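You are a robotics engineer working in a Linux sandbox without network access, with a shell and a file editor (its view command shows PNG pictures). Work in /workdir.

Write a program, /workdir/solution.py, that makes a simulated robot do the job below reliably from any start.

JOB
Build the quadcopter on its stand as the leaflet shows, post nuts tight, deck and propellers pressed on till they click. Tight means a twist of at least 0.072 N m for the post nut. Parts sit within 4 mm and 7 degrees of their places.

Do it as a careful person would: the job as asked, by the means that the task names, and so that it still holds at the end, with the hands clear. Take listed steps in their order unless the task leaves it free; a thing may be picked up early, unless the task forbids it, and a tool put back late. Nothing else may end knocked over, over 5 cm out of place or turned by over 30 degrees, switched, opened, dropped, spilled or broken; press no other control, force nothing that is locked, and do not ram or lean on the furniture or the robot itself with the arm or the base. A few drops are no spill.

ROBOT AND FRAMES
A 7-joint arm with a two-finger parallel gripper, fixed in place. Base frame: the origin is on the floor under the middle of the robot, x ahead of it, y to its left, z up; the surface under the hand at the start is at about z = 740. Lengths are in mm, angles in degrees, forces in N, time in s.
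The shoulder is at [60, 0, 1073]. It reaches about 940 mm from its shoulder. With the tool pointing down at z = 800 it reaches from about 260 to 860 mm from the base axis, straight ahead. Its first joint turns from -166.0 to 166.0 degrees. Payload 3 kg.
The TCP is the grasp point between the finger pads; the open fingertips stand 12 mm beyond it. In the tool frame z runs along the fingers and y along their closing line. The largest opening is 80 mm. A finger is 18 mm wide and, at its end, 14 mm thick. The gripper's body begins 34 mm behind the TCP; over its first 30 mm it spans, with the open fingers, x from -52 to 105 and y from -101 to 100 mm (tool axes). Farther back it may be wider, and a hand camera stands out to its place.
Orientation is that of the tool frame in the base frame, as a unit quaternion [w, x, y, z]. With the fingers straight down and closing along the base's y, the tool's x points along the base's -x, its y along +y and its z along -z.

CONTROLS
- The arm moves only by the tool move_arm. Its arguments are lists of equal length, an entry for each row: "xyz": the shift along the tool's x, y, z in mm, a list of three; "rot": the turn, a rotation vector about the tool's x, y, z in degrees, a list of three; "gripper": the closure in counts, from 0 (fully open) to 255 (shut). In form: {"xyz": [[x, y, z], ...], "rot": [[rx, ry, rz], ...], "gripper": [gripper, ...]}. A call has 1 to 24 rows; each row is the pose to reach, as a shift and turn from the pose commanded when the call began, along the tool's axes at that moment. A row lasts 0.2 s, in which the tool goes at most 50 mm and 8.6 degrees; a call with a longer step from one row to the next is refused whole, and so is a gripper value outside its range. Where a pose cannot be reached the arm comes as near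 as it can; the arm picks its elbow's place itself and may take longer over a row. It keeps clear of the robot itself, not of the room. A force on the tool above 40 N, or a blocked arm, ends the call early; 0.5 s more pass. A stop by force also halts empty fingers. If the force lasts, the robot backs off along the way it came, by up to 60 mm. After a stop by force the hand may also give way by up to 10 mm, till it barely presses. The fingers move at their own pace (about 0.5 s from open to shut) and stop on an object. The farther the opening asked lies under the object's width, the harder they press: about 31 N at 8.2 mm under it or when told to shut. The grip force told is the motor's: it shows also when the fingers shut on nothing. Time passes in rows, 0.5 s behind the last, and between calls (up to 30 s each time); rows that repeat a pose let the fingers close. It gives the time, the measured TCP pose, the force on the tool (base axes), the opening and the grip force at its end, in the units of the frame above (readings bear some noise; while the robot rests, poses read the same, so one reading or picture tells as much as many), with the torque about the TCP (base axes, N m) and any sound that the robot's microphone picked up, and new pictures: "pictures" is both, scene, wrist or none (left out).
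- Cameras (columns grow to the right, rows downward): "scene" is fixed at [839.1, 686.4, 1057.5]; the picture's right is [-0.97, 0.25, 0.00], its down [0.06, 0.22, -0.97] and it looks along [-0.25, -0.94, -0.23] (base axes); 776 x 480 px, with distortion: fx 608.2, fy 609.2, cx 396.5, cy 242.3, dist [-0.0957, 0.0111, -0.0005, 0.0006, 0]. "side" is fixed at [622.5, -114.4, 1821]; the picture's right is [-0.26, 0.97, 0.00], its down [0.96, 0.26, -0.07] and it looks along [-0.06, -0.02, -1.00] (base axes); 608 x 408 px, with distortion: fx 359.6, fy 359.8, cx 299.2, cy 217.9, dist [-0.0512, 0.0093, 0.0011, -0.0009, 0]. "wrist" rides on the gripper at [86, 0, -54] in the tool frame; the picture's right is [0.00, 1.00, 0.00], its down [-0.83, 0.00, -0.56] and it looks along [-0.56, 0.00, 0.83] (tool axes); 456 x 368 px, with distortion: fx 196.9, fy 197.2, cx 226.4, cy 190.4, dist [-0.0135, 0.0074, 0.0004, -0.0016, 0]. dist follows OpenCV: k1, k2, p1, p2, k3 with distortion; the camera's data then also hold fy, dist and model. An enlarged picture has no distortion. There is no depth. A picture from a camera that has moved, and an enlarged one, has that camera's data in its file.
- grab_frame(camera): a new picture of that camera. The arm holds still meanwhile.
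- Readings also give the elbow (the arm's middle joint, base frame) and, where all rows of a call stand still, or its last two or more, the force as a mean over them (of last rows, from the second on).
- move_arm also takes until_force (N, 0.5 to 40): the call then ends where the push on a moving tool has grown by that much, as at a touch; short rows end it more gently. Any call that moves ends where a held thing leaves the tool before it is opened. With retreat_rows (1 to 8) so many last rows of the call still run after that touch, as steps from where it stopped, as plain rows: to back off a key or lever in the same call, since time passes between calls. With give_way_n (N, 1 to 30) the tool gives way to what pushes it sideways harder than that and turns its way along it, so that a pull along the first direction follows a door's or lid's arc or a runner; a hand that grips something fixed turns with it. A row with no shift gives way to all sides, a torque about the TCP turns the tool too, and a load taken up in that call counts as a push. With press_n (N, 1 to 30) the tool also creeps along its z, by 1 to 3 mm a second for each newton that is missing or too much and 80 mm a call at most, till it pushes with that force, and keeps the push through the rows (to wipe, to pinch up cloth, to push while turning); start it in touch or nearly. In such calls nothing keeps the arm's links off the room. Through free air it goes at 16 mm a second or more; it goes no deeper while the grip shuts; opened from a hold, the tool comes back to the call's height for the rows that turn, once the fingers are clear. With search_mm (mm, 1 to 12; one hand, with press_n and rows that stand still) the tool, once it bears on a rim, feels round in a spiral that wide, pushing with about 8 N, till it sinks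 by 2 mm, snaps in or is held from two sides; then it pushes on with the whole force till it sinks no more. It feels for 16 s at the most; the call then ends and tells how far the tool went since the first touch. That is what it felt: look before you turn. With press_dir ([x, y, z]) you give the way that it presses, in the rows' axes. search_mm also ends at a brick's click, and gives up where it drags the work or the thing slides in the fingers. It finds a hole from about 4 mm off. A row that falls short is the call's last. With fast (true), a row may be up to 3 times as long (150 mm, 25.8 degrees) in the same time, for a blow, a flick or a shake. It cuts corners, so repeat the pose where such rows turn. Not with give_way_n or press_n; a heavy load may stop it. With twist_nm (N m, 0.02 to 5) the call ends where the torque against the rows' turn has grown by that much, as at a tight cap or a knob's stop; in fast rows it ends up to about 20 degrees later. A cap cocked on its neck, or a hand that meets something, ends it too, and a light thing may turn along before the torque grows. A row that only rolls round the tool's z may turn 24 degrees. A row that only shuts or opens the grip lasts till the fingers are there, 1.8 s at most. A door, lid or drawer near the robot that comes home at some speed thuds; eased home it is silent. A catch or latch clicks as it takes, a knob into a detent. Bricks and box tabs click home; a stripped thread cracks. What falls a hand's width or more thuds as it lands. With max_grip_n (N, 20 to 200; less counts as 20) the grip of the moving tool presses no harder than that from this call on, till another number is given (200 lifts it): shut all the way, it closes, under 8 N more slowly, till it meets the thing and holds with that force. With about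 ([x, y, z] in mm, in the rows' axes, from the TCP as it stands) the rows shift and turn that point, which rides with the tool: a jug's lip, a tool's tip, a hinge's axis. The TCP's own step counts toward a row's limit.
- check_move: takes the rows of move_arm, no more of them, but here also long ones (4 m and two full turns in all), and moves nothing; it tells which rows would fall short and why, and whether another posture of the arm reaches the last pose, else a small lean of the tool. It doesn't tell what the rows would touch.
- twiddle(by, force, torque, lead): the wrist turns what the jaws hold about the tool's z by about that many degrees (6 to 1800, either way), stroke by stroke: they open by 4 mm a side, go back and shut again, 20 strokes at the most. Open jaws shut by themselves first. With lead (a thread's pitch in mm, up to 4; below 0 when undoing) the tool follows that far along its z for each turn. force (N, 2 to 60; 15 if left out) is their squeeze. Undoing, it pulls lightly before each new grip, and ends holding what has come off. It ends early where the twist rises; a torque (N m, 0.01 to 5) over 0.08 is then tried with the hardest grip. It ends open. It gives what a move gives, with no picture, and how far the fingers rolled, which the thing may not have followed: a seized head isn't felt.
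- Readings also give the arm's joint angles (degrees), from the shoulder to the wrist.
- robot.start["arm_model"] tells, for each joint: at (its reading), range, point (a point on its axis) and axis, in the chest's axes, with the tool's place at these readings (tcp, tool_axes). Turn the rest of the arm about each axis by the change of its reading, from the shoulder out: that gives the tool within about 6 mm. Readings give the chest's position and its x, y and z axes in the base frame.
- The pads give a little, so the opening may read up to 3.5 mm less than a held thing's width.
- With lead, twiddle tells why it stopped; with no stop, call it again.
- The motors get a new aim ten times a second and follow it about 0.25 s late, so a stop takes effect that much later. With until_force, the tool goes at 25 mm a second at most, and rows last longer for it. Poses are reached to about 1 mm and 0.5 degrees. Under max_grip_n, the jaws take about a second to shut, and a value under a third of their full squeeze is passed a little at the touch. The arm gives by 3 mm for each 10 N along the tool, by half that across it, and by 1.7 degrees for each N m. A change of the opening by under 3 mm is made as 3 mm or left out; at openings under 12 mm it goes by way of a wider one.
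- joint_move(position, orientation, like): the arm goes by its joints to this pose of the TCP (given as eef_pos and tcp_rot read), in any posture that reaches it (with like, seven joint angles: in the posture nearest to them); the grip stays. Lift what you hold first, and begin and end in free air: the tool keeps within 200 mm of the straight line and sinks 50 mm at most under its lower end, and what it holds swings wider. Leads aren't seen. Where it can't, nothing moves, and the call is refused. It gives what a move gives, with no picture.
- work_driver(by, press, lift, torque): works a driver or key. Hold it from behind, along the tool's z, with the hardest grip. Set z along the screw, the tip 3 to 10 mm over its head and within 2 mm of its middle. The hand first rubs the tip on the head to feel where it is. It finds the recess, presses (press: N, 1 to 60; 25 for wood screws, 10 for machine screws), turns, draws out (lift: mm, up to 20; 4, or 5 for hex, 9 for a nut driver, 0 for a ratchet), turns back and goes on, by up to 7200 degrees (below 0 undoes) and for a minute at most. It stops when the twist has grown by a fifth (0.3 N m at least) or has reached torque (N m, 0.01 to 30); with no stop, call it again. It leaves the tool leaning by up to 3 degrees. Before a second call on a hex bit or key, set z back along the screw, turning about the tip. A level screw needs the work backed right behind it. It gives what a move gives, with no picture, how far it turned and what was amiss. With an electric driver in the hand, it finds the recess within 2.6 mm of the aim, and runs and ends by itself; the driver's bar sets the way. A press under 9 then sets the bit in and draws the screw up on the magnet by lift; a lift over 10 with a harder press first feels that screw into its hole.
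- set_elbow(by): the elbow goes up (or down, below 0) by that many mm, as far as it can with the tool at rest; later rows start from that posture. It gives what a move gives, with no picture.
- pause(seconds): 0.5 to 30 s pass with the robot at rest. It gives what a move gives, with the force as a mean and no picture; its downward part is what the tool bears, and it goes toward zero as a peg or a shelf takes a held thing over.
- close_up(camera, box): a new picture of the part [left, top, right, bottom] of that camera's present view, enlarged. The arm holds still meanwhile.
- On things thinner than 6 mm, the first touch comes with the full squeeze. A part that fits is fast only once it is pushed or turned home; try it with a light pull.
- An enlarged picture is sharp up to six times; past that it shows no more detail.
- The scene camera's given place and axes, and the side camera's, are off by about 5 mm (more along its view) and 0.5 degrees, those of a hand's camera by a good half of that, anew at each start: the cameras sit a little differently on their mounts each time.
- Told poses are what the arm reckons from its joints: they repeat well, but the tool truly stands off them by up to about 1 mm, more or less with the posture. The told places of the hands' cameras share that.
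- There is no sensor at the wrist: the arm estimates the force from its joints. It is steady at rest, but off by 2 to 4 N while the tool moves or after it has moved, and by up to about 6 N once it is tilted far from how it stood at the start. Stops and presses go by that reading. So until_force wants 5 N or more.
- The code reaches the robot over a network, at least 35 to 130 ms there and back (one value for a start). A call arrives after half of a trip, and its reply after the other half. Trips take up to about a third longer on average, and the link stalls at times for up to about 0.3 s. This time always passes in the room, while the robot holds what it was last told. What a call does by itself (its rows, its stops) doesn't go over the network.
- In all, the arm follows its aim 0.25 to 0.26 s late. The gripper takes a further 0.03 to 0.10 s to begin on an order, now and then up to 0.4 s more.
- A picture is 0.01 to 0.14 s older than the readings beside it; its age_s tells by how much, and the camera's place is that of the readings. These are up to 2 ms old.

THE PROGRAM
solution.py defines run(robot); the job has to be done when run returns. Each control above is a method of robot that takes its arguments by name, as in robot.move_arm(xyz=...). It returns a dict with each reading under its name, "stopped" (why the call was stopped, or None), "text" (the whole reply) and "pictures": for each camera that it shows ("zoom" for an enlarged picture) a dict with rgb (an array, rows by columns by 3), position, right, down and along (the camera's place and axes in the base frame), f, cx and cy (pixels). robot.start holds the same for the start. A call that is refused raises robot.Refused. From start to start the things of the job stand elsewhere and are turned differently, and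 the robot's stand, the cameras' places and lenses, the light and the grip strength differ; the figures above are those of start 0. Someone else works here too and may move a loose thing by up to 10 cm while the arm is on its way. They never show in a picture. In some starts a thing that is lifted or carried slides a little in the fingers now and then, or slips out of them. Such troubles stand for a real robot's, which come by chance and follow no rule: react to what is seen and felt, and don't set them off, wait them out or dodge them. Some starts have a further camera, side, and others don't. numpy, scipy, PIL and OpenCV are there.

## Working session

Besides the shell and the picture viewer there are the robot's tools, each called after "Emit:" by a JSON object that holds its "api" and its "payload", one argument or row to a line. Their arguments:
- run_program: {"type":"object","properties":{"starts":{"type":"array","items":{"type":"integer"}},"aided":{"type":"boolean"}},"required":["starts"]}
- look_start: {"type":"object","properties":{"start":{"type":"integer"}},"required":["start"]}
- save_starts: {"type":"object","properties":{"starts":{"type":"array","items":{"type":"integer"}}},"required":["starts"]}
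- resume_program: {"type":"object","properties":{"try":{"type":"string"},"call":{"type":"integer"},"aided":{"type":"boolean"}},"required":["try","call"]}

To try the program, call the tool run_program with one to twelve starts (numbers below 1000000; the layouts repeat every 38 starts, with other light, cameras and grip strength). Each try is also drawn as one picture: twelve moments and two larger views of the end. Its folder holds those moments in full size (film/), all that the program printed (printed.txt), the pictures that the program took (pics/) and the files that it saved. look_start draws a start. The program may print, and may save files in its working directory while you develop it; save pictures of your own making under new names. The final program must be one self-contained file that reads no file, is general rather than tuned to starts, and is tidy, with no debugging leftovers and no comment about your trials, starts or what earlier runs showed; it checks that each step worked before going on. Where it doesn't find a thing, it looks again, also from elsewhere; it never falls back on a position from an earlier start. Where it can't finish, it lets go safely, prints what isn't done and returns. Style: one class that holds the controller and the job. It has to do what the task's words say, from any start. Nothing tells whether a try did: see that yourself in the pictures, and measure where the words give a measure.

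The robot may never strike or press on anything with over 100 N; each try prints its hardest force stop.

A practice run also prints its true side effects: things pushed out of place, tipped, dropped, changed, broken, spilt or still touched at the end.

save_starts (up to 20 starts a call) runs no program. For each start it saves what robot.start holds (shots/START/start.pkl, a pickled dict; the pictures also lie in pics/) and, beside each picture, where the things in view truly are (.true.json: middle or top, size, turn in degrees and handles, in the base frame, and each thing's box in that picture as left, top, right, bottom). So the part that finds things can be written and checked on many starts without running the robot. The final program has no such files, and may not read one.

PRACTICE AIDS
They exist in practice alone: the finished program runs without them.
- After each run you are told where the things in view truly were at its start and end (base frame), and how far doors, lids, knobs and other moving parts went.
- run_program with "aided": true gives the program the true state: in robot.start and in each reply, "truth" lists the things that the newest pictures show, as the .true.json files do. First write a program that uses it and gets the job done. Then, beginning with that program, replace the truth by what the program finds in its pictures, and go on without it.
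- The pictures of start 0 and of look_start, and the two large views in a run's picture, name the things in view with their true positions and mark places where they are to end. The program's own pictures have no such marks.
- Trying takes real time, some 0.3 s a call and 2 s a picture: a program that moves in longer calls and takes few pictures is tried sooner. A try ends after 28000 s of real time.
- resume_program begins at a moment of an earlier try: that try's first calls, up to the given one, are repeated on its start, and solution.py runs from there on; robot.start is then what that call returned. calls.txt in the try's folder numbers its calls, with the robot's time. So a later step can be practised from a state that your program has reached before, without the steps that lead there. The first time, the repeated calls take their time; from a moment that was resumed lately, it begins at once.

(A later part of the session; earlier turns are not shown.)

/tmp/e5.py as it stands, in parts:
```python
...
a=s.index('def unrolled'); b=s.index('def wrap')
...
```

Emit:
{"api": "run_program", "payload": {
  "starts": [130,131,132,133,134,135,136,137,138,139,140,141]
}}

```text
start 130: the program ran to its end; ended at 2037 s after 1128 calls; force stops 0; side effects: none; picture: runs/029_start130/film.png
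truly, at the start (base frame, mm): frame plate middle [3.0, 675.0, 749.0], turned -129.0 degrees; red motor arm middle [155.0, 403.0, 755.0], turned 14.0 degrees; red motor arm middle [-17.0, 371.0, 755.0], turned -119.0 degrees; black motor arm middle [311.0, 319.0, 755.0], turned 150.0 degrees; black motor arm middle [114.0, 523.0, 755.0], turned -176.0 degrees; power board middle [500.0, 513.0, 752.0], turned 0.0 degrees; autopilot board middle [578.0, 519.0, 753.0], turned 113.0 degrees; flight camera middle [629.0, 662.0, 751.0], turned 107.0 degrees; small battery middle [388.0, 618.0, 753.0], turned 150.0 degrees; post nut middle [648.0, 303.0, 747.0], turned 57.0 degrees; post nut middle [215.0, 333.0, 747.0], turned 166.0 degrees; post nut middle [452.0, 351.0, 747.0], turned 150.0 degrees; post nut middle [274.0, 617.0, 747.0], turned -117.0 degrees; battery deck middle [481.0, 616.0, 748.0], turned -179.0 degrees; orange propeller middle [615.0, 354.0, 747.0], turned 0.0 degrees; white propeller middle [549.0, 303.0, 747.0], turned -22.0 degrees
truly, at the end (base frame, mm): frame plate middle [316.0, 459.0, 770.0], turned 0.0 degrees; red motor arm middle [363.0, 411.0, 779.0], turned -45.0 degrees; red motor arm middle [267.0, 411.0, 779.0], turned -135.0 degrees; black motor arm middle [268.0, 506.0, 779.0], turned 135.0 degrees; black motor arm middle [363.0, 507.0, 779.0], turned 45.0 degrees; power board middle [315.0, 459.0, 771.0], turned 91.0 degrees; autopilot board middle [315.0, 458.0, 790.0], turned 0.0 degrees; flight camera middle [316.0, 406.0, 774.0], turned 0.0 degrees; small battery middle [316.0, 458.0, 812.0], turned 0.0 degrees; post nut middle [335.0, 479.0, 785.0], turned -149.0 degrees; post nut middle [296.0, 439.0, 785.0], turned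 -95.0 degrees; post nut middle [336.0, 439.0, 785.0], turned -26.0 degrees; post nut middle [296.0, 479.0, 785.0], turned -65.0 degrees; battery deck middle [316.0, 459.0, 803.0], turned -180.0 degrees; orange propeller middle [235.0, 379.0, 794.0], turned -135.0 degrees; white propeller middle [236.0, 539.0, 794.0], turned 135.0 degrees
Trying again: the red arm has moved
The quadcopter is built.

start 131: the program ran to its end; ended at 2257 s after 1248 calls; force stops 0; side effects: none; picture: runs/029_start131/film.png
truly, at the start (base frame, mm): frame plate middle [652.0, 528.0, 758.0], turned 15.0 degrees; red motor arm middle [518.0, 411.0, 755.0], turned 169.0 degrees; red motor arm middle [332.0, 473.0, 755.0], turned 87.0 degrees; black motor arm middle [438.0, 583.0, 755.0], turned -75.0 degrees; black motor arm middle [598.0, 643.0, 755.0], turned 6.0 degrees; power board middle [563.0, 100.0, 752.0], turned -90.0 degrees; autopilot board middle [563.0, 15.0, 753.0], turned 0.0 degrees; flight camera middle [367.0, 213.0, 751.0], turned -109.0 degrees; small battery middle [739.0, 19.0, 753.0], turned -135.0 degrees; post nut middle [337.0, 104.0, 747.0], turned 38.0 degrees; post nut middle [358.0, 328.0, 747.0], turned 131.0 degrees; post nut middle [770.0, -71.0, 747.0], turned -102.0 degrees; post nut middle [429.0, 116.0, 747.0], turned -129.0 degrees; battery deck middle [457.0, -75.0, 748.0], turned -41.0 degrees; orange propeller middle [409.0, 35.0, 747.0], turned -15.0 degrees; white propeller middle [421.0, 161.0, 747.0], turned 6.0 degrees
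truly, at the end (base frame, mm): frame plate middle [508.0, 286.0, 770.0], turned -90.0 degrees; red motor arm middle [460.0, 334.0, 779.0], turned 136.0 degrees; red motor arm middle [460.0, 238.0, 779.0], turned -135.0 degrees; black motor arm middle [556.0, 334.0, 779.0], turned 45.0 degrees; black motor arm middle [556.0, 238.0, 779.0], turned -45.0 degrees; power board middle [508.0, 286.0, 771.0], turned 180.0 degrees; autopilot board middle [508.0, 285.0, 790.0], turned -90.0 degrees; flight camera middle [455.0, 286.0, 774.0], turned -90.0 degrees; small battery middle [507.0, 286.0, 812.0], turned 90.0 degrees; post nut middle [488.0, 306.0, 785.0], turned -86.0 degrees; post nut middle [528.0, 306.0, 785.0], turned -134.0 degrees; post nut middle [488.0, 266.0, 785.0], turned -93.0 degrees; post nut middle [528.0, 266.0, 785.0], turned -78.0 degrees; battery deck middle [508.0, 286.0, 803.0], turned -90.0 degrees; orange propeller middle [588.0, 206.0, 794.0], turned 136.0 degrees; white propeller middle [588.0, 366.0, 794.0], turned -135.0 degrees
Trying again: the white propeller has moved
Trying again: the black arm slipped out of the fingers
The quadcopter is built.

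start 132: the program ran to its end; ended at 2070 s after 1164 calls; force stops 0; side effects: none; picture: runs/029_start132/film.png
truly, at the start (base frame, mm): frame plate middle [259.0, 623.0, 754.0], turned 110.0 degrees; red motor arm middle [54.0, 646.0, 755.0], turned 135.0 degrees; red motor arm middle [-82.0, 629.0, 755.0], turned 37.0 degrees; black motor arm middle [62.0, 510.0, 755.0], turned 137.0 degrees; black motor arm middle [114.0, 734.0, 755.0], turned 141.0 degrees; power board middle [444.0, 359.0, 752.0], turned -47.0 degrees; autopilot board middle [496.0, 311.0, 753.0], turned 44.0 degrees; flight camera middle [422.0, 495.0, 751.0], turned -65.0 degrees; small battery middle [587.0, 388.0, 753.0], turned -7.0 degrees; post nut middle [146.0, 326.0, 747.0], turned -114.0 degrees; post nut middle [126.0, 380.0, 747.0], turned -27.0 degrees; post nut middle [369.0, 562.0, 747.0], turned -83.0 degrees; post nut middle [379.0, 394.0, 747.0], turned -92.0 degrees; battery deck middle [556.0, 252.0, 748.0], turned -64.0 degrees; orange propeller middle [408.0, 159.0, 747.0], turned 143.0 degrees; white propeller middle [296.0, 267.0, 747.0], turned -168.0 degrees
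truly, at the end (base frame, mm): frame plate middle [264.0, 455.0, 770.0], turned -45.0 degrees; red motor arm middle [196.0, 455.0, 779.0], turned -180.0 degrees; red motor arm middle [264.0, 388.0, 779.0], turned -90.0 degrees; black motor arm middle [332.0, 455.0, 779.0], turned 0.0 degrees; black motor arm middle [264.0, 523.0, 779.0], turned 90.0 degrees; power board middle [264.0, 455.0, 771.0], turned -135.0 degrees; autopilot board middle [264.0, 455.0, 790.0], turned -45.0 degrees; flight camera middle [227.0, 418.0, 774.0], turned -45.0 degrees; small battery middle [264.0, 455.0, 812.0], turned -45.0 degrees; post nut middle [264.0, 483.0, 785.0], turned -93.0 degrees; post nut middle [236.0, 455.0, 785.0], turned -81.0 degrees; post nut middle [264.0, 427.0, 785.0], turned -122.0 degrees; post nut middle [292.0, 455.0, 785.0], turned -96.0 degrees; battery deck middle [264.0, 455.0, 803.0], turned -45.0 degrees; orange propeller middle [150.0, 455.0, 794.0], turned 0.0 degrees; white propeller middle [264.0, 342.0, 794.0], turned -90.0 degrees
Trying again: the lying nut has moved
The quadcopter is built.

start 133: the program ran to its end; ended at 2209 s after 1190 calls; force stops 1, the hardest at 40 N; side effects: none; picture: runs/029_start133/film.png
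truly, at the start (base frame, mm): frame plate middle [506.0, 523.0, 749.0], turned 133.0 degrees; red motor arm middle [271.0, 211.0, 755.0], turned 140.0 degrees; red motor arm middle [426.0, 256.0, 755.0], turned -140.0 degrees; black motor arm middle [317.0, 330.0, 755.0], turned 130.0 degrees; black motor arm middle [386.0, 514.0, 755.0], turned -124.0 degrees; power board middle [716.0, 80.0, 752.0], turned -45.0 degrees; autopilot board middle [776.0, 20.0, 753.0], turned 45.0 degrees; flight camera middle [687.0, 25.0, 751.0], turned 84.0 degrees; small battery middle [585.0, 323.0, 753.0], turned -85.0 degrees; post nut middle [700.0, -107.0, 747.0], turned 128.0 degrees; post nut middle [615.0, -52.0, 747.0], turned 3.0 degrees; post nut middle [844.0, -88.0, 747.0], turned 12.0 degrees; post nut middle [525.0, -71.0, 747.0], turned -148.0 degrees; battery deck middle [785.0, 142.0, 748.0], turned -111.0 degrees; orange propeller middle [602.0, 35.0, 747.0], turned -153.0 degrees; white propeller middle [663.0, -158.0, 747.0], turned -20.0 degrees
truly, at the end (base frame, mm): frame plate middle [547.0, 172.0, 770.0], turned -45.0 degrees; red motor arm middle [547.0, 104.0, 779.0], turned -90.0 degrees; red motor arm middle [480.0, 172.0, 779.0], turned 180.0 degrees; black motor arm middle [616.0, 172.0, 779.0], turned 0.0 degrees; black motor arm middle [547.0, 239.0, 779.0], turned 90.0 degrees; power board middle [547.0, 172.0, 771.0], turned -135.0 degrees; autopilot board middle [548.0, 172.0, 790.0], turned -45.0 degrees; flight camera middle [510.0, 134.0, 774.0], turned -45.0 degrees; small battery middle [547.0, 172.0, 812.0], turned 135.0 degrees; post nut middle [576.0, 172.0, 785.0], turned -139.0 degrees; post nut middle [547.0, 200.0, 785.0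], turned 145.0 degrees; post nut middle [519.0, 172.0, 785.0], turned -59.0 degrees; post nut middle [547.0, 144.0, 785.0], turned -173.0 degrees; battery deck middle [547.0, 172.0, 803.0], turned 135.0 degrees; orange propeller middle [434.0, 172.0, 794.0], turned 1.0 degrees; white propeller middle [547.0, 59.0, 794.0], turned 90.0 degrees
The quadcopter is built.

start 134: the program ran to its end; ended at 2181 s after 1217 calls; force stops 3, the hardest at 40 N; side effects: none; picture: runs/029_start134/film.png
truly, at the start (base frame, mm): frame plate middle [665.0, 11.0, 749.0], turned -130.0 degrees; red motor arm middle [648.0, 183.0, 755.0], turned -53.0 degrees; red motor arm middle [408.0, -33.0, 755.0], turned 55.0 degrees; black motor arm middle [574.0, 126.0, 755.0], turned 93.0 degrees; black motor arm middle [674.0, -118.0, 755.0], turned 127.0 degrees; power board middle [395.0, -326.0, 752.0], turned -129.0 degrees; autopilot board middle [350.0, -390.0, 753.0], turned -47.0 degrees; flight camera middle [457.0, -446.0, 751.0], turned -88.0 degrees; small battery middle [480.0, -539.0, 753.0], turned 79.0 degrees; post nut middle [582.0, -298.0, 747.0], turned -147.0 degrees; post nut middle [343.0, -244.0, 747.0], turned -37.0 degrees; post nut middle [429.0, -268.0, 747.0], turned 18.0 degrees; post nut middle [294.0, -199.0, 747.0], turned -93.0 degrees; battery deck middle [334.0, -492.0, 748.0], turned -150.0 degrees; orange propeller middle [344.0, -170.0, 747.0], turned -48.0 degrees; white propeller middle [206.0, -234.0, 747.0], turned 45.0 degrees
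truly, at the end (base frame, mm): frame plate middle [490.0, -158.0, 770.0], turned -135.0 degrees; red motor arm middle [491.0, -90.0, 779.0], turned 89.0 degrees; red motor arm middle [423.0, -158.0, 779.0], turned 180.0 degrees; black motor arm middle [490.0, -226.0, 779.0], turned -90.0 degrees; black motor arm middle [558.0, -158.0, 779.0], turned 0.0 degrees; power board middle [491.0, -158.0, 771.0], turned -135.0 degrees; autopilot board middle [491.0, -157.0, 790.0], turned -135.0 degrees; flight camera middle [453.0, -120.0, 774.0], turned -135.0 degrees; small battery middle [490.0, -157.0, 812.0], turned 45.0 degrees; post nut middle [491.0, -129.0, 785.0], turned -136.0 degrees; post nut middle [490.0, -186.0, 785.0], turned 142.0 degrees; post nut middle [519.0, -158.0, 785.0], turned 39.0 degrees; post nut middle [462.0, -158.0, 785.0], turned 144.0 degrees; battery deck middle [490.0, -158.0, 803.0], turned 45.0 degrees; orange propeller middle [491.0, -45.0, 794.0], turned -90.0 degrees; white propeller middle [377.0, -158.0, 794.0], turned -180.0 degrees
Trying again: the lying nut has moved
The quadcopter is built.

start 135: the program ran to its end; ended at 2190 s after 1197 calls; force stops 0; side effects: none; picture: runs/029_start135/film.png
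truly, at the start (base frame, mm): frame plate middle [579.0, 506.0, 759.0], turned -3.0 degrees; red motor arm middle [335.0, 355.0, 755.0], turned -175.0 degrees; red motor arm middle [427.0, 504.0, 755.0], turned 162.0 degrees; black motor arm middle [601.0, 358.0, 755.0], turned -7.0 degrees; black motor arm middle [530.0, 602.0, 755.0], turned 4.0 degrees; power board middle [522.0, 51.0, 752.0], turned -89.0 degrees; autopilot board middle [506.0, -34.0, 753.0], turned 0.0 degrees; flight camera middle [585.0, -90.0, 751.0], turned 170.0 degrees; small battery middle [643.0, 126.0, 753.0], turned -165.0 degrees; post nut middle [307.0, 157.0, 747.0], turned -19.0 degrees; post nut middle [335.0, 50.0, 747.0], turned -167.0 degrees; post nut middle [574.0, 156.0, 748.0], turned 1.0 degrees; post nut middle [362.0, 128.0, 749.0], turned -63.0 degrees; battery deck middle [615.0, 18.0, 748.0], turned 172.0 degrees; orange propeller middle [360.0, -80.0, 747.0], turned -84.0 degrees; white propeller middle [281.0, -4.0, 747.0], turned -93.0 degrees
truly, at the end (base frame, mm): frame plate middle [458.0, 235.0, 770.0], turned -90.0 degrees; red motor arm middle [411.0, 188.0, 779.0], turned -135.0 degrees; red motor arm middle [411.0, 283.0, 779.0], turned 136.0 degrees; black motor arm middle [506.0, 283.0, 779.0], turned 45.0 degrees; black motor arm middle [507.0, 187.0, 779.0], turned -45.0 degrees; power board middle [459.0, 236.0, 771.0], turned -180.0 degrees; autopilot board middle [458.0, 235.0, 790.0], turned -90.0 degrees; flight camera middle [406.0, 236.0, 774.0], turned -90.0 degrees; small battery middle [458.0, 235.0, 812.0], turned -91.0 degrees; post nut middle [438.0, 215.0, 785.0], turned -120.0 degrees; post nut middle [478.0, 255.0, 785.0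], turned -121.0 degrees; post nut middle [478.0, 215.0, 785.0], turned -92.0 degrees; post nut middle [438.0, 255.0, 785.0], turned -125.0 degrees; battery deck middle [458.0, 235.0, 803.0], turned -90.0 degrees; orange propeller middle [379.0, 315.0, 794.0], turned 135.0 degrees; white propeller middle [538.0, 315.0, 794.0], turned -135.0 degrees
Trying again: the red arm has moved
The quadcopter is built.

start 136: the program ran to its end; ended at 2037 s after 1120 calls; force stops 1, the hardest at 40 N; side effects: none; picture: runs/029_start136/film.png
truly, at the start (base frame, mm): frame plate middle [625.0, 521.0, 749.0], turned -178.0 degrees; red motor arm middle [526.0, 544.0, 755.0], turned 64.0 degrees; red motor arm middle [340.0, 361.0, 755.0], turned 53.0 degrees; black motor arm middle [305.0, 559.0, 755.0], turned 33.0 degrees; black motor arm middle [494.0, 412.0, 755.0], turned 8.0 degrees; power board middle [521.0, 43.0, 752.0], turned -86.0 degrees; autopilot board middle [513.0, -35.0, 753.0], turned 0.0 degrees; flight camera middle [585.0, 213.0, 751.0], turned 127.0 degrees; small battery middle [679.0, -12.0, 753.0], turned -61.0 degrees; post nut middle [582.0, -62.0, 747.0], turned -14.0 degrees; post nut middle [400.0, -63.0, 747.0], turned 178.0 degrees; post nut middle [558.0, 116.0, 747.0], turned -95.0 degrees; post nut middle [489.0, -125.0, 747.0], turned -87.0 degrees; battery deck middle [631.0, 70.0, 748.0], turned -20.0 degrees; orange propeller middle [334.0, 111.0, 747.0], turned 95.0 degrees; white propeller middle [329.0, -47.0, 747.0], turned -97.0 degrees
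truly, at the end (base frame, mm): frame plate middle [458.0, 236.0, 770.0], turned -90.0 degrees; red motor arm middle [410.0, 188.0, 779.0], turned -135.0 degrees; red motor arm middle [410.0, 284.0, 779.0], turned 135.0 degrees; black motor arm middle [506.0, 283.0, 779.0], turned 45.0 degrees; black motor arm middle [506.0, 188.0, 779.0], turned -45.0 degrees; power board middle [458.0, 236.0, 771.0], turned -90.0 degrees; autopilot board middle [459.0, 235.0, 790.0], turned -90.0 degrees; flight camera middle [406.0, 235.0, 774.0], turned -91.0 degrees; small battery middle [458.0, 236.0, 812.0], turned -90.0 degrees; post nut middle [438.0, 216.0, 785.0], turned -124.0 degrees; post nut middle [478.0, 216.0, 785.0], turned -110.0 degrees; post nut middle [478.0, 256.0, 785.0], turned -92.0 degrees; post nut middle [438.0, 256.0, 785.0], turned -91.0 degrees; battery deck middle [458.0, 236.0, 803.0], turned -90.0 degrees; orange propeller middle [378.0, 316.0, 794.0], turned 135.0 degrees; white propeller middle [378.0, 156.0, 794.0], turned 45.0 degrees
The quadcopter is built.

start 137: the program ran to its end; ended at 2135 s after 1152 calls; force stops 0; side effects: none; picture: runs/029_start137/film.png
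truly, at the start (base frame, mm): frame plate middle [634.0, -171.0, 749.0], turned 22.0 degrees; red motor arm middle [773.0, -45.0, 755.0], turned 113.0 degrees; red motor arm middle [545.0, 107.0, 755.0], turned 71.0 degrees; black motor arm middle [546.0, -16.0, 755.0], turned -136.0 degrees; black motor arm middle [653.0, -60.0, 755.0], turned -35.0 degrees; power board middle [368.0, -361.0, 752.0], turned -118.0 degrees; autopilot board middle [313.0, -427.0, 753.0], turned -43.0 degrees; flight camera middle [292.0, -197.0, 751.0], turned -29.0 degrees; small battery middle [502.0, -364.0, 753.0], turned -1.0 degrees; post nut middle [398.0, -13.0, 747.0], turned -26.0 degrees; post nut middle [327.0, -142.0, 747.0], turned -68.0 degrees; post nut middle [482.0, -5.0, 747.0], turned 173.0 degrees; post nut middle [161.0, -251.0, 747.0], turned 61.0 degrees; battery deck middle [441.0, -576.0, 748.0], turned -133.0 degrees; orange propeller middle [226.0, -286.0, 747.0], turned -132.0 degrees; white propeller middle [110.0, -337.0, 747.0], turned 50.0 degrees
truly, at the end (base frame, mm): frame plate middle [455.0, -194.0, 770.0], turned -135.0 degrees; red motor arm middle [455.0, -125.0, 779.0], turned 90.0 degrees; red motor arm middle [387.0, -193.0, 779.0], turned -180.0 degrees; black motor arm middle [455.0, -261.0, 779.0], turned -90.0 degrees; black motor arm middle [522.0, -194.0, 779.0], turned 0.0 degrees; power board middle [456.0, -194.0, 771.0], turned -134.0 degrees; autopilot board middle [455.0, -194.0, 790.0], turned -135.0 degrees; flight camera middle [418.0, -157.0, 774.0], turned -136.0 degrees; small battery middle [455.0, -193.0, 812.0], turned 45.0 degrees; post nut middle [455.0, -165.0, 785.0], turned -90.0 degrees; post nut middle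 [483.0, -194.0, 785.0], turned 178.0 degrees; post nut middle [427.0, -193.0, 785.0], turned 116.0 degrees; post nut middle [455.0, -222.0, 785.0], turned 100.0 degrees; battery deck middle [455.0, -194.0, 803.0], turned 45.0 degrees; orange propeller middle [455.0, -306.0, 794.0], turned 90.0 degrees; white propeller middle [342.0, -193.0, 794.0], turned 0.0 degrees
Trying again: the lying nut has moved
Trying again: the lying nut has moved
The quadcopter is built.

start 138: the program ran to its end; ended at 1938 s after 1057 calls; force stops 0; side effects: none; picture: runs/029_start138/film.png
truly, at the start (base frame, mm): frame plate middle [250.0, 740.0, 749.0], turned 124.0 degrees; red motor arm middle [42.0, 538.0, 755.0], turned 137.0 degrees; red motor arm middle [-97.0, 698.0, 755.0], turned -129.0 degrees; black motor arm middle [29.0, 687.0, 755.0], turned 117.0 degrees; black motor arm middle [70.0, 779.0, 755.0], turned 108.0 degrees; power board middle [426.0, 438.0, 752.0], turned -45.0 degrees; autopilot board middle [493.0, 384.0, 753.0], turned 31.0 degrees; flight camera middle [359.0, 392.0, 751.0], turned -160.0 degrees; small battery middle [551.0, 426.0, 753.0], turned -148.0 degrees; post nut middle [406.0, 566.0, 747.0], turned 124.0 degrees; post nut middle [295.0, 259.0, 747.0], turned -106.0 degrees; post nut middle [104.0, 568.0, 747.0], turned -76.0 degrees; post nut middle [312.0, 349.0, 747.0], turned 170.0 degrees; battery deck middle [580.0, 312.0, 748.0], turned -58.0 degrees; orange propeller middle [418.0, 154.0, 747.0], turned 161.0 degrees; white propeller middle [194.0, 377.0, 747.0], turned 133.0 degrees
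truly, at the end (base frame, mm): frame plate middle [263.0, 526.0, 770.0], turned -45.0 degrees; red motor arm middle [263.0, 458.0, 779.0], turned -90.0 degrees; red motor arm middle [196.0, 526.0, 779.0], turned -180.0 degrees; black motor arm middle [263.0, 594.0, 779.0], turned 90.0 degrees; black motor arm middle [331.0, 526.0, 779.0], turned 0.0 degrees; power board middle [263.0, 527.0, 771.0], turned 45.0 degrees; autopilot board middle [264.0, 526.0, 790.0], turned -45.0 degrees; flight camera middle [226.0, 489.0, 774.0], turned -45.0 degrees; small battery middle [263.0, 525.0, 812.0], turned -45.0 degrees; post nut middle [235.0, 526.0, 785.0], turned -87.0 degrees; post nut middle [263.0, 497.0, 785.0], turned -63.0 degrees; post nut middle [292.0, 526.0, 785.0], turned 74.0 degrees; post nut middle [263.0, 554.0, 785.0], turned 97.0 degrees; battery deck middle [263.0, 526.0, 803.0], turned -45.0 degrees; orange propeller middle [150.0, 526.0, 794.0], turned -179.0 degrees; white propeller middle [263.0, 639.0, 794.0], turned 90.0 degrees
The quadcopter is built.

start 139: the program ran to its end; ended at 2006 s after 1113 calls; force stops 1, the hardest at 40 N; side effects: none; picture: runs/029_start139/film.png
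truly, at the start (base frame, mm): frame plate middle [588.0, 317.0, 749.0], turned -143.0 degrees; red motor arm middle [320.0, 266.0, 755.0], turned 96.0 degrees; red motor arm middle [420.0, 438.0, 755.0], turned 86.0 degrees; black motor arm middle [335.0, 444.0, 755.0], turned -50.0 degrees; black motor arm middle [631.0, 507.0, 755.0], turned -119.0 degrees; power board middle [512.0, -5.0, 752.0], turned -77.0 degrees; autopilot board middle [504.0, -94.0, 753.0], turned 0.0 degrees; flight camera middle [606.0, 60.0, 751.0], turned 53.0 degrees; small battery middle [694.0, -135.0, 753.0], turned -115.0 degrees; post nut middle [274.0, -81.0, 747.0], turned -20.0 degrees; post nut middle [654.0, 141.0, 747.0], turned -12.0 degrees; post nut middle [605.0, 135.0, 747.0], turned 59.0 degrees; post nut middle [653.0, -62.0, 747.0], turned 114.0 degrees; battery deck middle [593.0, -145.0, 748.0], turned -84.0 degrees; orange propeller middle [433.0, 27.0, 747.0], turned -100.0 degrees; white propeller middle [348.0, -53.0, 747.0], turned -81.0 degrees
truly, at the end (base frame, mm): frame plate middle [458.0, 186.0, 770.0], turned -90.0 degrees; red motor arm middle [410.0, 234.0, 779.0], turned 135.0 degrees; red motor arm middle [410.0, 138.0, 779.0], turned -135.0 degrees; black motor arm middle [506.0, 138.0, 779.0], turned -45.0 degrees; black motor arm middle [506.0, 234.0, 779.0], turned 45.0 degrees; power board middle [458.0, 186.0, 771.0], turned -90.0 degrees; autopilot board middle [458.0, 186.0, 790.0], turned -90.0 degrees; flight camera middle [405.0, 186.0, 774.0], turned -90.0 degrees; small battery middle [458.0, 186.0, 812.0], turned -90.0 degrees; post nut middle [438.0, 206.0, 785.0], turned -35.0 degrees; post nut middle [478.0, 166.0, 785.0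], turned -171.0 degrees; post nut middle [438.0, 166.0, 785.0], turned 105.0 degrees; post nut middle [478.0, 206.0, 785.0], turned -129.0 degrees; battery deck middle [458.0, 186.0, 803.0], turned -90.0 degrees; orange propeller middle [378.0, 266.0, 794.0], turned 136.0 degrees; white propeller middle [538.0, 266.0, 794.0], turned 45.0 degrees
The quadcopter is built.

start 140: the program ran to its end; ended at 2129 s after 1184 calls; force stops 0; side effects: none; picture: runs/029_start140/film.png
truly, at the start (base frame, mm): frame plate middle [669.0, 568.0, 749.0], turned -177.0 degrees; red motor arm middle [430.0, 527.0, 755.0], turned -102.0 degrees; red motor arm middle [322.0, 522.0, 755.0], turned -91.0 degrees; black motor arm middle [373.0, 539.0, 755.0], turned 91.0 degrees; black motor arm middle [552.0, 500.0, 755.0], turned 94.0 degrees; power board middle [505.0, 91.0, 752.0], turned -95.0 degrees; autopilot board middle [507.0, 14.0, 753.0], turned 1.0 degrees; flight camera middle [342.0, 123.0, 751.0], turned -32.0 degrees; small battery middle [695.0, -65.0, 753.0], turned 109.0 degrees; post nut middle [298.0, 321.0, 747.0], turned 19.0 degrees; post nut middle [648.0, 23.0, 747.0], turned 83.0 degrees; post nut middle [332.0, 252.0, 747.0], turned -52.0 degrees; post nut middle [405.0, -65.0, 747.0], turned -105.0 degrees; battery deck middle [591.0, -75.0, 748.0], turned 4.0 degrees; orange propeller middle [351.0, 21.0, 747.0], turned -93.0 degrees; white propeller middle [288.0, 5.0, 747.0], turned -95.0 degrees
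truly, at the end (base frame, mm): frame plate middle [458.0, 286.0, 770.0], turned -90.0 degrees; red motor arm middle [410.0, 238.0, 779.0], turned -135.0 degrees; red motor arm middle [410.0, 334.0, 779.0], turned 135.0 degrees; black motor arm middle [506.0, 237.0, 779.0], turned -46.0 degrees; black motor arm middle [506.0, 334.0, 779.0], turned 46.0 degrees; power board middle [458.0, 286.0, 771.0], turned -90.0 degrees; autopilot board middle [459.0, 285.0, 790.0], turned -90.0 degrees; flight camera middle [405.0, 286.0, 774.0], turned -90.0 degrees; small battery middle [458.0, 286.0, 812.0], turned 90.0 degrees; post nut middle [438.0, 266.0, 785.0], turned -123.0 degrees; post nut middle [438.0, 306.0, 785.0], turned 33.0 degrees; post nut middle [478.0, 265.0, 785.0], turned -125.0 degrees; post nut middle [478.0, 305.0, 785.0], turned -136.0 degrees; battery deck middle [458.0, 286.0, 803.0], turned -90.0 degrees; orange propeller middle [538.0, 205.0, 794.0], turned -45.0 degrees; white propeller middle [538.0, 366.0, 794.0], turned -134.0 degrees
Trying again: the black arm has moved
Trying again: the nut slipped out of the fingers
The quadcopter is built.

start 141: the program ran to its end; ended at 2907 s after 1575 calls; force stops 0; side effects: none; picture: runs/029_start141/film.png
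truly, at the start (base frame, mm): frame plate middle [184.0, 770.0, 757.0], turned 81.0 degrees; red motor arm middle [180.0, 447.0, 755.0], turned 133.0 degrees; red motor arm middle [48.0, 577.0, 755.0], turned -36.0 degrees; black motor arm middle [177.0, 597.0, 755.0], turned -125.0 degrees; black motor arm middle [272.0, 558.0, 755.0], turned 50.0 degrees; power board middle [504.0, 363.0, 752.0], turned -45.0 degrees; autopilot board middle [571.0, 304.0, 753.0], turned 43.0 degrees; flight camera middle [428.0, 571.0, 751.0], turned -165.0 degrees; small battery middle [604.0, 373.0, 753.0], turned 41.0 degrees; post nut middle [466.0, 509.0, 747.0], turned 44.0 degrees; post nut middle [263.0, 364.0, 747.0], turned 175.0 degrees; post nut middle [529.0, 104.0, 747.0], turned -54.0 degrees; post nut middle [405.0, 358.0, 747.0], turned -21.0 degrees; battery deck middle [606.0, 210.0, 748.0], turned -42.0 degrees; orange propeller middle [740.0, 371.0, 747.0], turned 149.0 degrees; white propeller middle [367.0, 253.0, 747.0], turned -68.0 degrees
truly, at the end (base frame, mm): frame plate middle [334.0, 455.0, 770.0], turned -45.0 degrees; red motor arm middle [266.0, 455.0, 779.0], turned -180.0 degrees; red motor arm middle [334.0, 387.0, 779.0], turned -90.0 degrees; black motor arm middle [403.0, 455.0, 779.0], turned 0.0 degrees; black motor arm middle [334.0, 523.0, 779.0], turned 90.0 degrees; power board middle [334.0, 455.0, 771.0], turned -135.0 degrees; autopilot board middle [334.0, 455.0, 790.0], turned -46.0 degrees; flight camera middle [297.0, 418.0, 774.0], turned -45.0 degrees; small battery middle [334.0, 455.0, 812.0], turned 135.0 degrees; post nut middle [362.0, 455.0, 785.0], turned -175.0 degrees; post nut middle [334.0, 483.0, 785.0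], turned -138.0 degrees; post nut middle [334.0, 427.0, 785.0], turned -106.0 degrees; post nut middle [306.0, 455.0, 785.0], turned -92.0 degrees; battery deck middle [334.0, 455.0, 803.0], turned -45.0 degrees; orange propeller middle [221.0, 455.0, 794.0], turned -180.0 degrees; white propeller middle [334.0, 568.0, 794.0], turned 91.0 degrees
Trying again: the black arm slipped out of the fingers
Trying again: the black arm slipped out of the fingers
Trying again: the autopilot slipped out of the fingers
Trying again: the orange propeller does not click
The quadcopter is built.
```

```bash
cd /workdir; ls runs/029_start141 runs/029_start141/film | head -40; head -5 runs/029_start141/calls.txt | cut -c1-250; for s in 133 134 136 139; do echo == $s; grep -n -i "force" runs/029_start$s/calls.txt | grep -v -i "until_force\|twiddle" | cut -c1-220 | head -5; done
```

```text
runs/029_start141:
calls.txt
film
film.png
pics
printed.txt
solution.py

runs/029_start141/film:
00_0s.png
01_81s.png
02_134s.png
03_262s.png
04_403s.png
05_700s.png
06_864s.png
07_1297s.png
08_1618s.png
09_2226s.png
10_2597s.png
11_2907s.png
1 2.2 s move_arm
2 3.6 s joint_move
3 5.2 s pause
4 5.3 s close_up
5 8.1 s joint_move
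== 133
== 134
== 136
== 139
```

View /workdir/runs/029_start141/film.png

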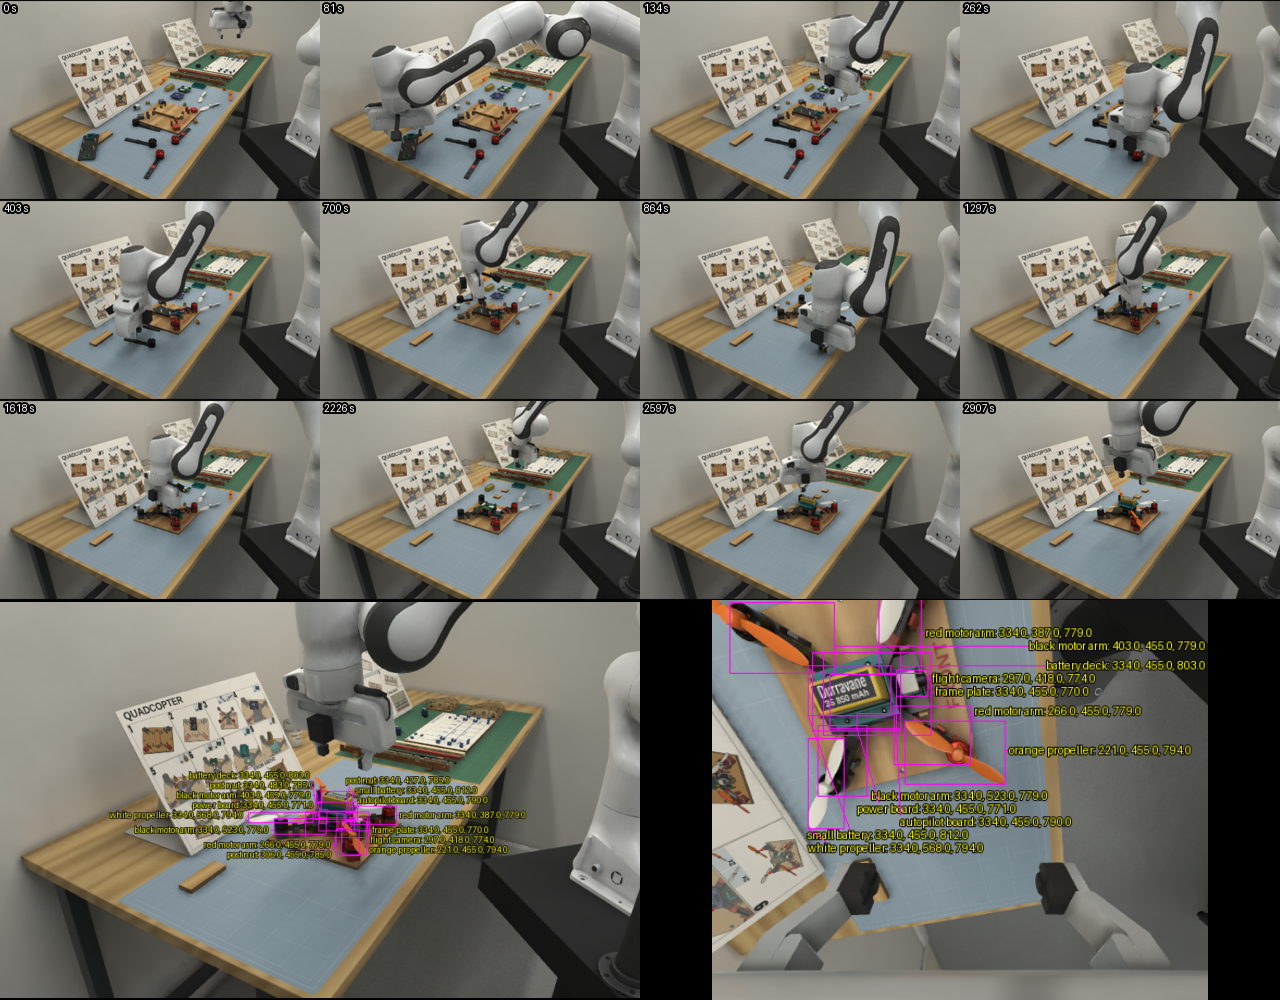

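```bash
cd /workdir; for s in 133 134 136 139; do echo == $s; awk 'NF>4' runs/029_start$s/calls.txt | cut -d' ' -f4- | cut -c1-90 | sed 's/[0-9.]\+/#/g' | sort | uniq -c | sort -rn | head -8; done; cat > /tmp/ends.py <<'E'
import sys,cv2,numpy as np
run=sys.argv[1]; ss=sys.argv[2:]
ims=[]
for s in ss:
    im=cv2.imread(f'/workdir/runs/{run}_start{s}/film.png')[600:,712:1208]
    cv2.putText(im,s,(5,390),0,0.9,(0,0,255),2); ims.append(im)
while len(ims)%4: ims.append(ims[0]*0)
cv2.imwrite('/tmp/a.png',np.vstack([np.hstack(ims[i:i+4]) for i in range(0,len(ims),4)]))
E
python3 /tmp/ends.py 029 130 131 132 133 134 135 136 137 138 139 140 141
```

```text
== 133
== 134
== 136
== 139
```

View /tmp/a.png

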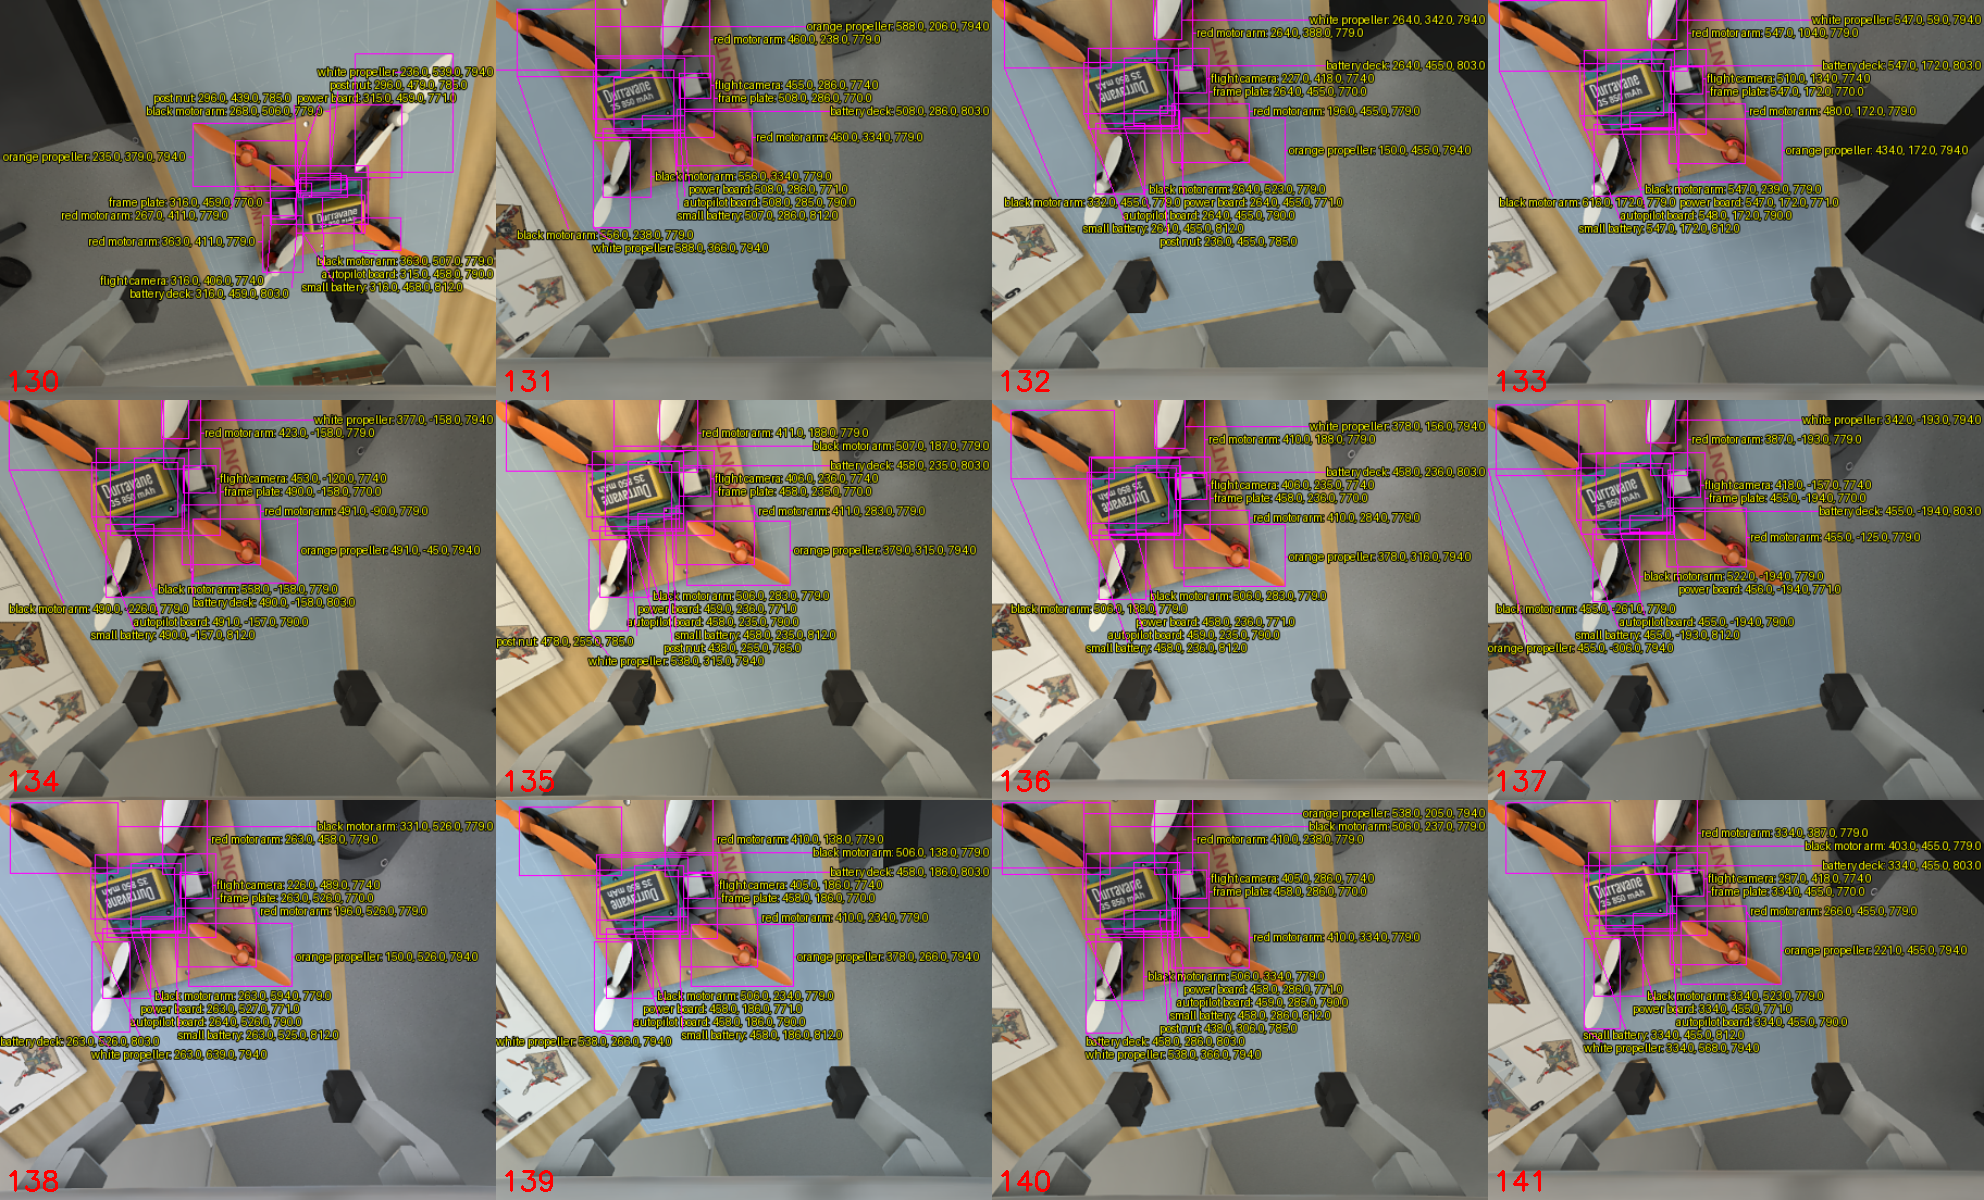

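```bash
cd /workdir; grep -h "STOP" runs/02[468]_start*/log.txt | sed 's/^\[[^]]*\]//; s/at \[.*//; s/[-0-9.]\+/#/g' | cut -c1-110 | sort | uniq -c | sort -rn | head -14; ls pics shots | head -30; ls /tmp/*leaf* dev/*leaf* runs/*/*leaf* 2>/dev/null | head
```

```text
     24     STOP: the twist at the wrist rose to the torque asked for F [# # #] w # 
     19     STOP: the twist at the wrist rose to the torque asked for F [# #  #] w # 
     17     STOP: stopped in row #: the force on the tool passed its limit at # N (the readings are from after the st 
     15     STOP: the twist at the wrist rose to the torque asked for F [ #  # #] w # 
     14     STOP: the twist at the wrist rose to the torque asked for F [ # # #] w # 
     12     STOP: the twist at the wrist rose to the torque asked for F [ # #  #] w # 
     11     STOP: the twist at the wrist rose to the torque asked for F [#  # #] w # 
      8     STOP: the twist at the wrist rose to the torque asked for F [#  #  #] w # 
      8     STOP: stopped in row #: it sank and bears again, or is held from two sides; the commanded pose is now the 
      7     STOP: the held thing left the tool; the commanded pose is now the measured one F [# # #] w # 
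      6     STOP: the twist at the wrist rose to the torque asked for F [# # # ] w # 
      6     STOP: stopped in row #: the force on the tool passed its limit at # N (the readings are from after the s F
      5     STOP: the twist at the wrist rose to the torque asked for F [ #  #  #] w # 
      4     STOP: the held thing left the tool; the commanded pose is now the measured one F [# #  #] w # 
pics:

shots:
0
1
10
11
12
13
14
15
16
17
18
19
2
26
27
3
30
31
35
38
39
4
40
41
42
43
44
```

```bash
cd /workdir; cat dev/devrun.py | cut -c1-220 | head -90
```

```text
import sys,time,pickle,traceback
sys.path.insert(0,'/workdir/dev')
from quad import *
import quad
np.set_printoptions(precision=2,suppress=True,linewidth=200)
KEYS="mean force,joints allow a turn about the tool's z of,stopped,text,clock,eef_pos,tcp_rot,wrist_force,torque,gripper_width,grasp_force,joint angles,elbow,chest position,chest axes,pictures,truth,arm_model,stops so fa
class Dev(QuadcopterBuilder):
    """logs fits and calls"""
    def __init__(s,robot):
        s.logf=open('log.txt','a'); s.n=0; s.pics=0; s.clock=0; s.last=None; s.t0=time.process_time()
        super().__init__(robot); s.n=0; s.truth=None
        class R:
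            Refused=robot.Refused
            def __getattr__(_,name):
                def call(**k):
                    try: r=getattr(robot,name)(**k)
                    except robot.Refused as e:
                        s.log('REFUSED',name,e,'from',s.joints,s.tool[:3,3],'to',{a:np.round(b,2).tolist() for a,b in k.items()} if name=='joint_move' else ''); raise
                    if name=='close_up': s.shot=r
                    if r.get('truth') is not None: s.truth=r['truth']
                    return r
                return call
        s.robot=R()
    def log(s,*a):
        print(f'[{s.n} t{s.clock:.0f}]',*a,file=s.logf,flush=True)
    def note(s,r):
        s.n+=1; s.clock=r.get('clock',0); s.reply=r
        if r.get('stopped') and 'as much as was asked' not in r['stopped']: s.log('   STOP:',r['stopped'][:100],'F',np.array(r['wrist_force']),'w',r['gripper_width'],'at',s.rel(pose(*r['eef_pos'])) if s.stand is not None
        for key in r:
            if key not in KEYS and not key.startswith('stopped in'): s.log('   key:',key,r[key])
        return super().note(r)
    def shoot(s,*a,**k):
        b=s.tool; s.n+=1; s.view=super().shoot(*a,**k); d=step_of(inv(b)@s.tool)
        return s.view
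    def rel(s,T): 
        T=inv(s.stand)@T; return f'{T[:3,3]} yaw {yaw_of(T):.1f} tilt {slant_of(T[:3,2]):.1f}'
    def fit(s,model,T,views,*a,**k):
        r=super().fit(model,T,views,*a,**k); s.last=(model,r,views,a[2] if len(a)>2 else k.get('blockers',()))
        s.fits=getattr(s,'fits',[])+[s.last]; return r
    def snap(s,tag,T=None):
        c=[f for f in getattr(s,'fits',[]) if T is None or np.allclose(f[1][0],T,atol=1e-6)] or [s.last]
        model,(T,sh),views,bl=c[-1]; s.fits=[]; ims=[]
        for v in views[-2:]:
            im=np.clip(v['smooth'],0,255).astype(np.uint8)
            idx=s.visible(model,T,v,bl)
            for p in project(v,apply(inv(v['told']@s.mount)@T,model['points'][idx])): cv2.circle(im,(int(round(p[0])),int(round(p[1]))),0,(0,255,0),-1)
            ims.append(im)
        s.pics+=1; cv2.imwrite(f'o{s.pics:03d}_{tag.replace(" ","_")}.jpg',np.hstack(ims)[:,:,::-1],[1,92]); return f'shown {sh:.2f} o{s.pics:03d}'
    def locate(s,t):
        s.fits=[]; before=s.middle(t)
        try: super().locate(t)
        finally:
            n=len(s.fits); s.log('locate',t['kind'],s.rel(t['pose']),f'moved {norm(s.middle(t)-before):.1f} fits {n}',s.snap('loc_'+t['kind'],t['pose']) if s.last else '')
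    def true_off(s,t):
        m=s.middle(t); c=[x for x in s.truth or [] if x['name'].split()[-1]==t['kind'].split()[-1].replace('autopilot','board')]
        if not c: return ''
        x=min(c,key=lambda x:norm(x['centre']-m))
        return f"TRUE {np.round((x['centre']-m)@s.tool[:3,:3],1)} tilt {x['tilt']}" if norm(x['centre']-m)<40 else ''
    def check_held(s,*a,**k):
        s.fits=[]; b=s.held['pose']
        try: return super().check_held(*a,**k)
        finally:
            n=len(s.fits)
            if n: s.keep('held',s.view,kind=s.held['kind'],before=b,after=s.held['pose'])
            if s.held: s.log('  held',s.held['kind'],'w',s.width,'d',step_of(s.held['pose']@inv(b))[3:],'dp',s.held['pose'][:3,3]-b[:3,3],'fits',n,s.snap('held',s.tool@s.held['pose']) if n else '',s.true_off({**s.held,'p
    def remeasure(s,base,views):
        b=base['pose']
        try: return super().remeasure(base,views)
        finally: s.log('  base',base['kind'],step_of(inv(b)@base['pose']),s.snap('base'))
    def grasp(s,t,g,w,o):
        s.log('grasp',t['kind'],'grip',g[:3,3],f'yaw {yaw_of(g):.0f} lean {slant_of(g[:3,2]):.0f} w {w} o {o}')
        super().grasp(t,g,w,o)
    def descend(s,goal,*a,**k):
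        r=super().descend(goal,*a,**k); s.log('  descend left',round(r,2),'err',step_of(inv(goal)@s.tool),'F',s.force); return r
    def set_down(s,*a,**k):
        t=super().set_down(*a,**k); s.log('set down',t['kind'],s.rel(t['pose'])); return t
    def inspect(s,t,seat):
        r=super().inspect(t,seat); s.log('inspect',t['kind'],r,step_of(inv(seat)@t['pose']),s.snap('insp',t['pose']),s.true_off(t)); return r
    def state(s): return {k:getattr(s,k) for k in ('stand','table','scenery','regions','leaflet','loose','built','held','mount','gains','opening','eye')}
    def save(s,tag):
        s.log('SAVE',tag,f'cpu {time.process_time()-s.t0:.0f}'); pickle.dump(s.state(),open(f'state_{tag}.pkl','wb'))
def _keep(s,tag,v,**k):
    import pickle
    d=dict(tag=tag,n=s.n,rgb=s.shot['pictures']['zoom']['rgb'],told=v['told'],f=v['f'],centre=v['centre'],tool=v['tool'],width=v['width'],mount=s.mount,gains=s.gains,truth=s.truth,**k)
    with open('held.pkl','ab') as f: pickle.dump(d,f)
Dev.keep=_keep
_fp=Dev.fit_pads
def fit_pads(s,v,g):
    s.fits=[]; r=_fp(s,v,g); s.log('pads',r,round(max(f[1][1] for f in s.fits),2),'mount',step_of(s.mount),'table',round(s.stand[2,3],2)); return r
Dev.fit_pads=fit_pads
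```

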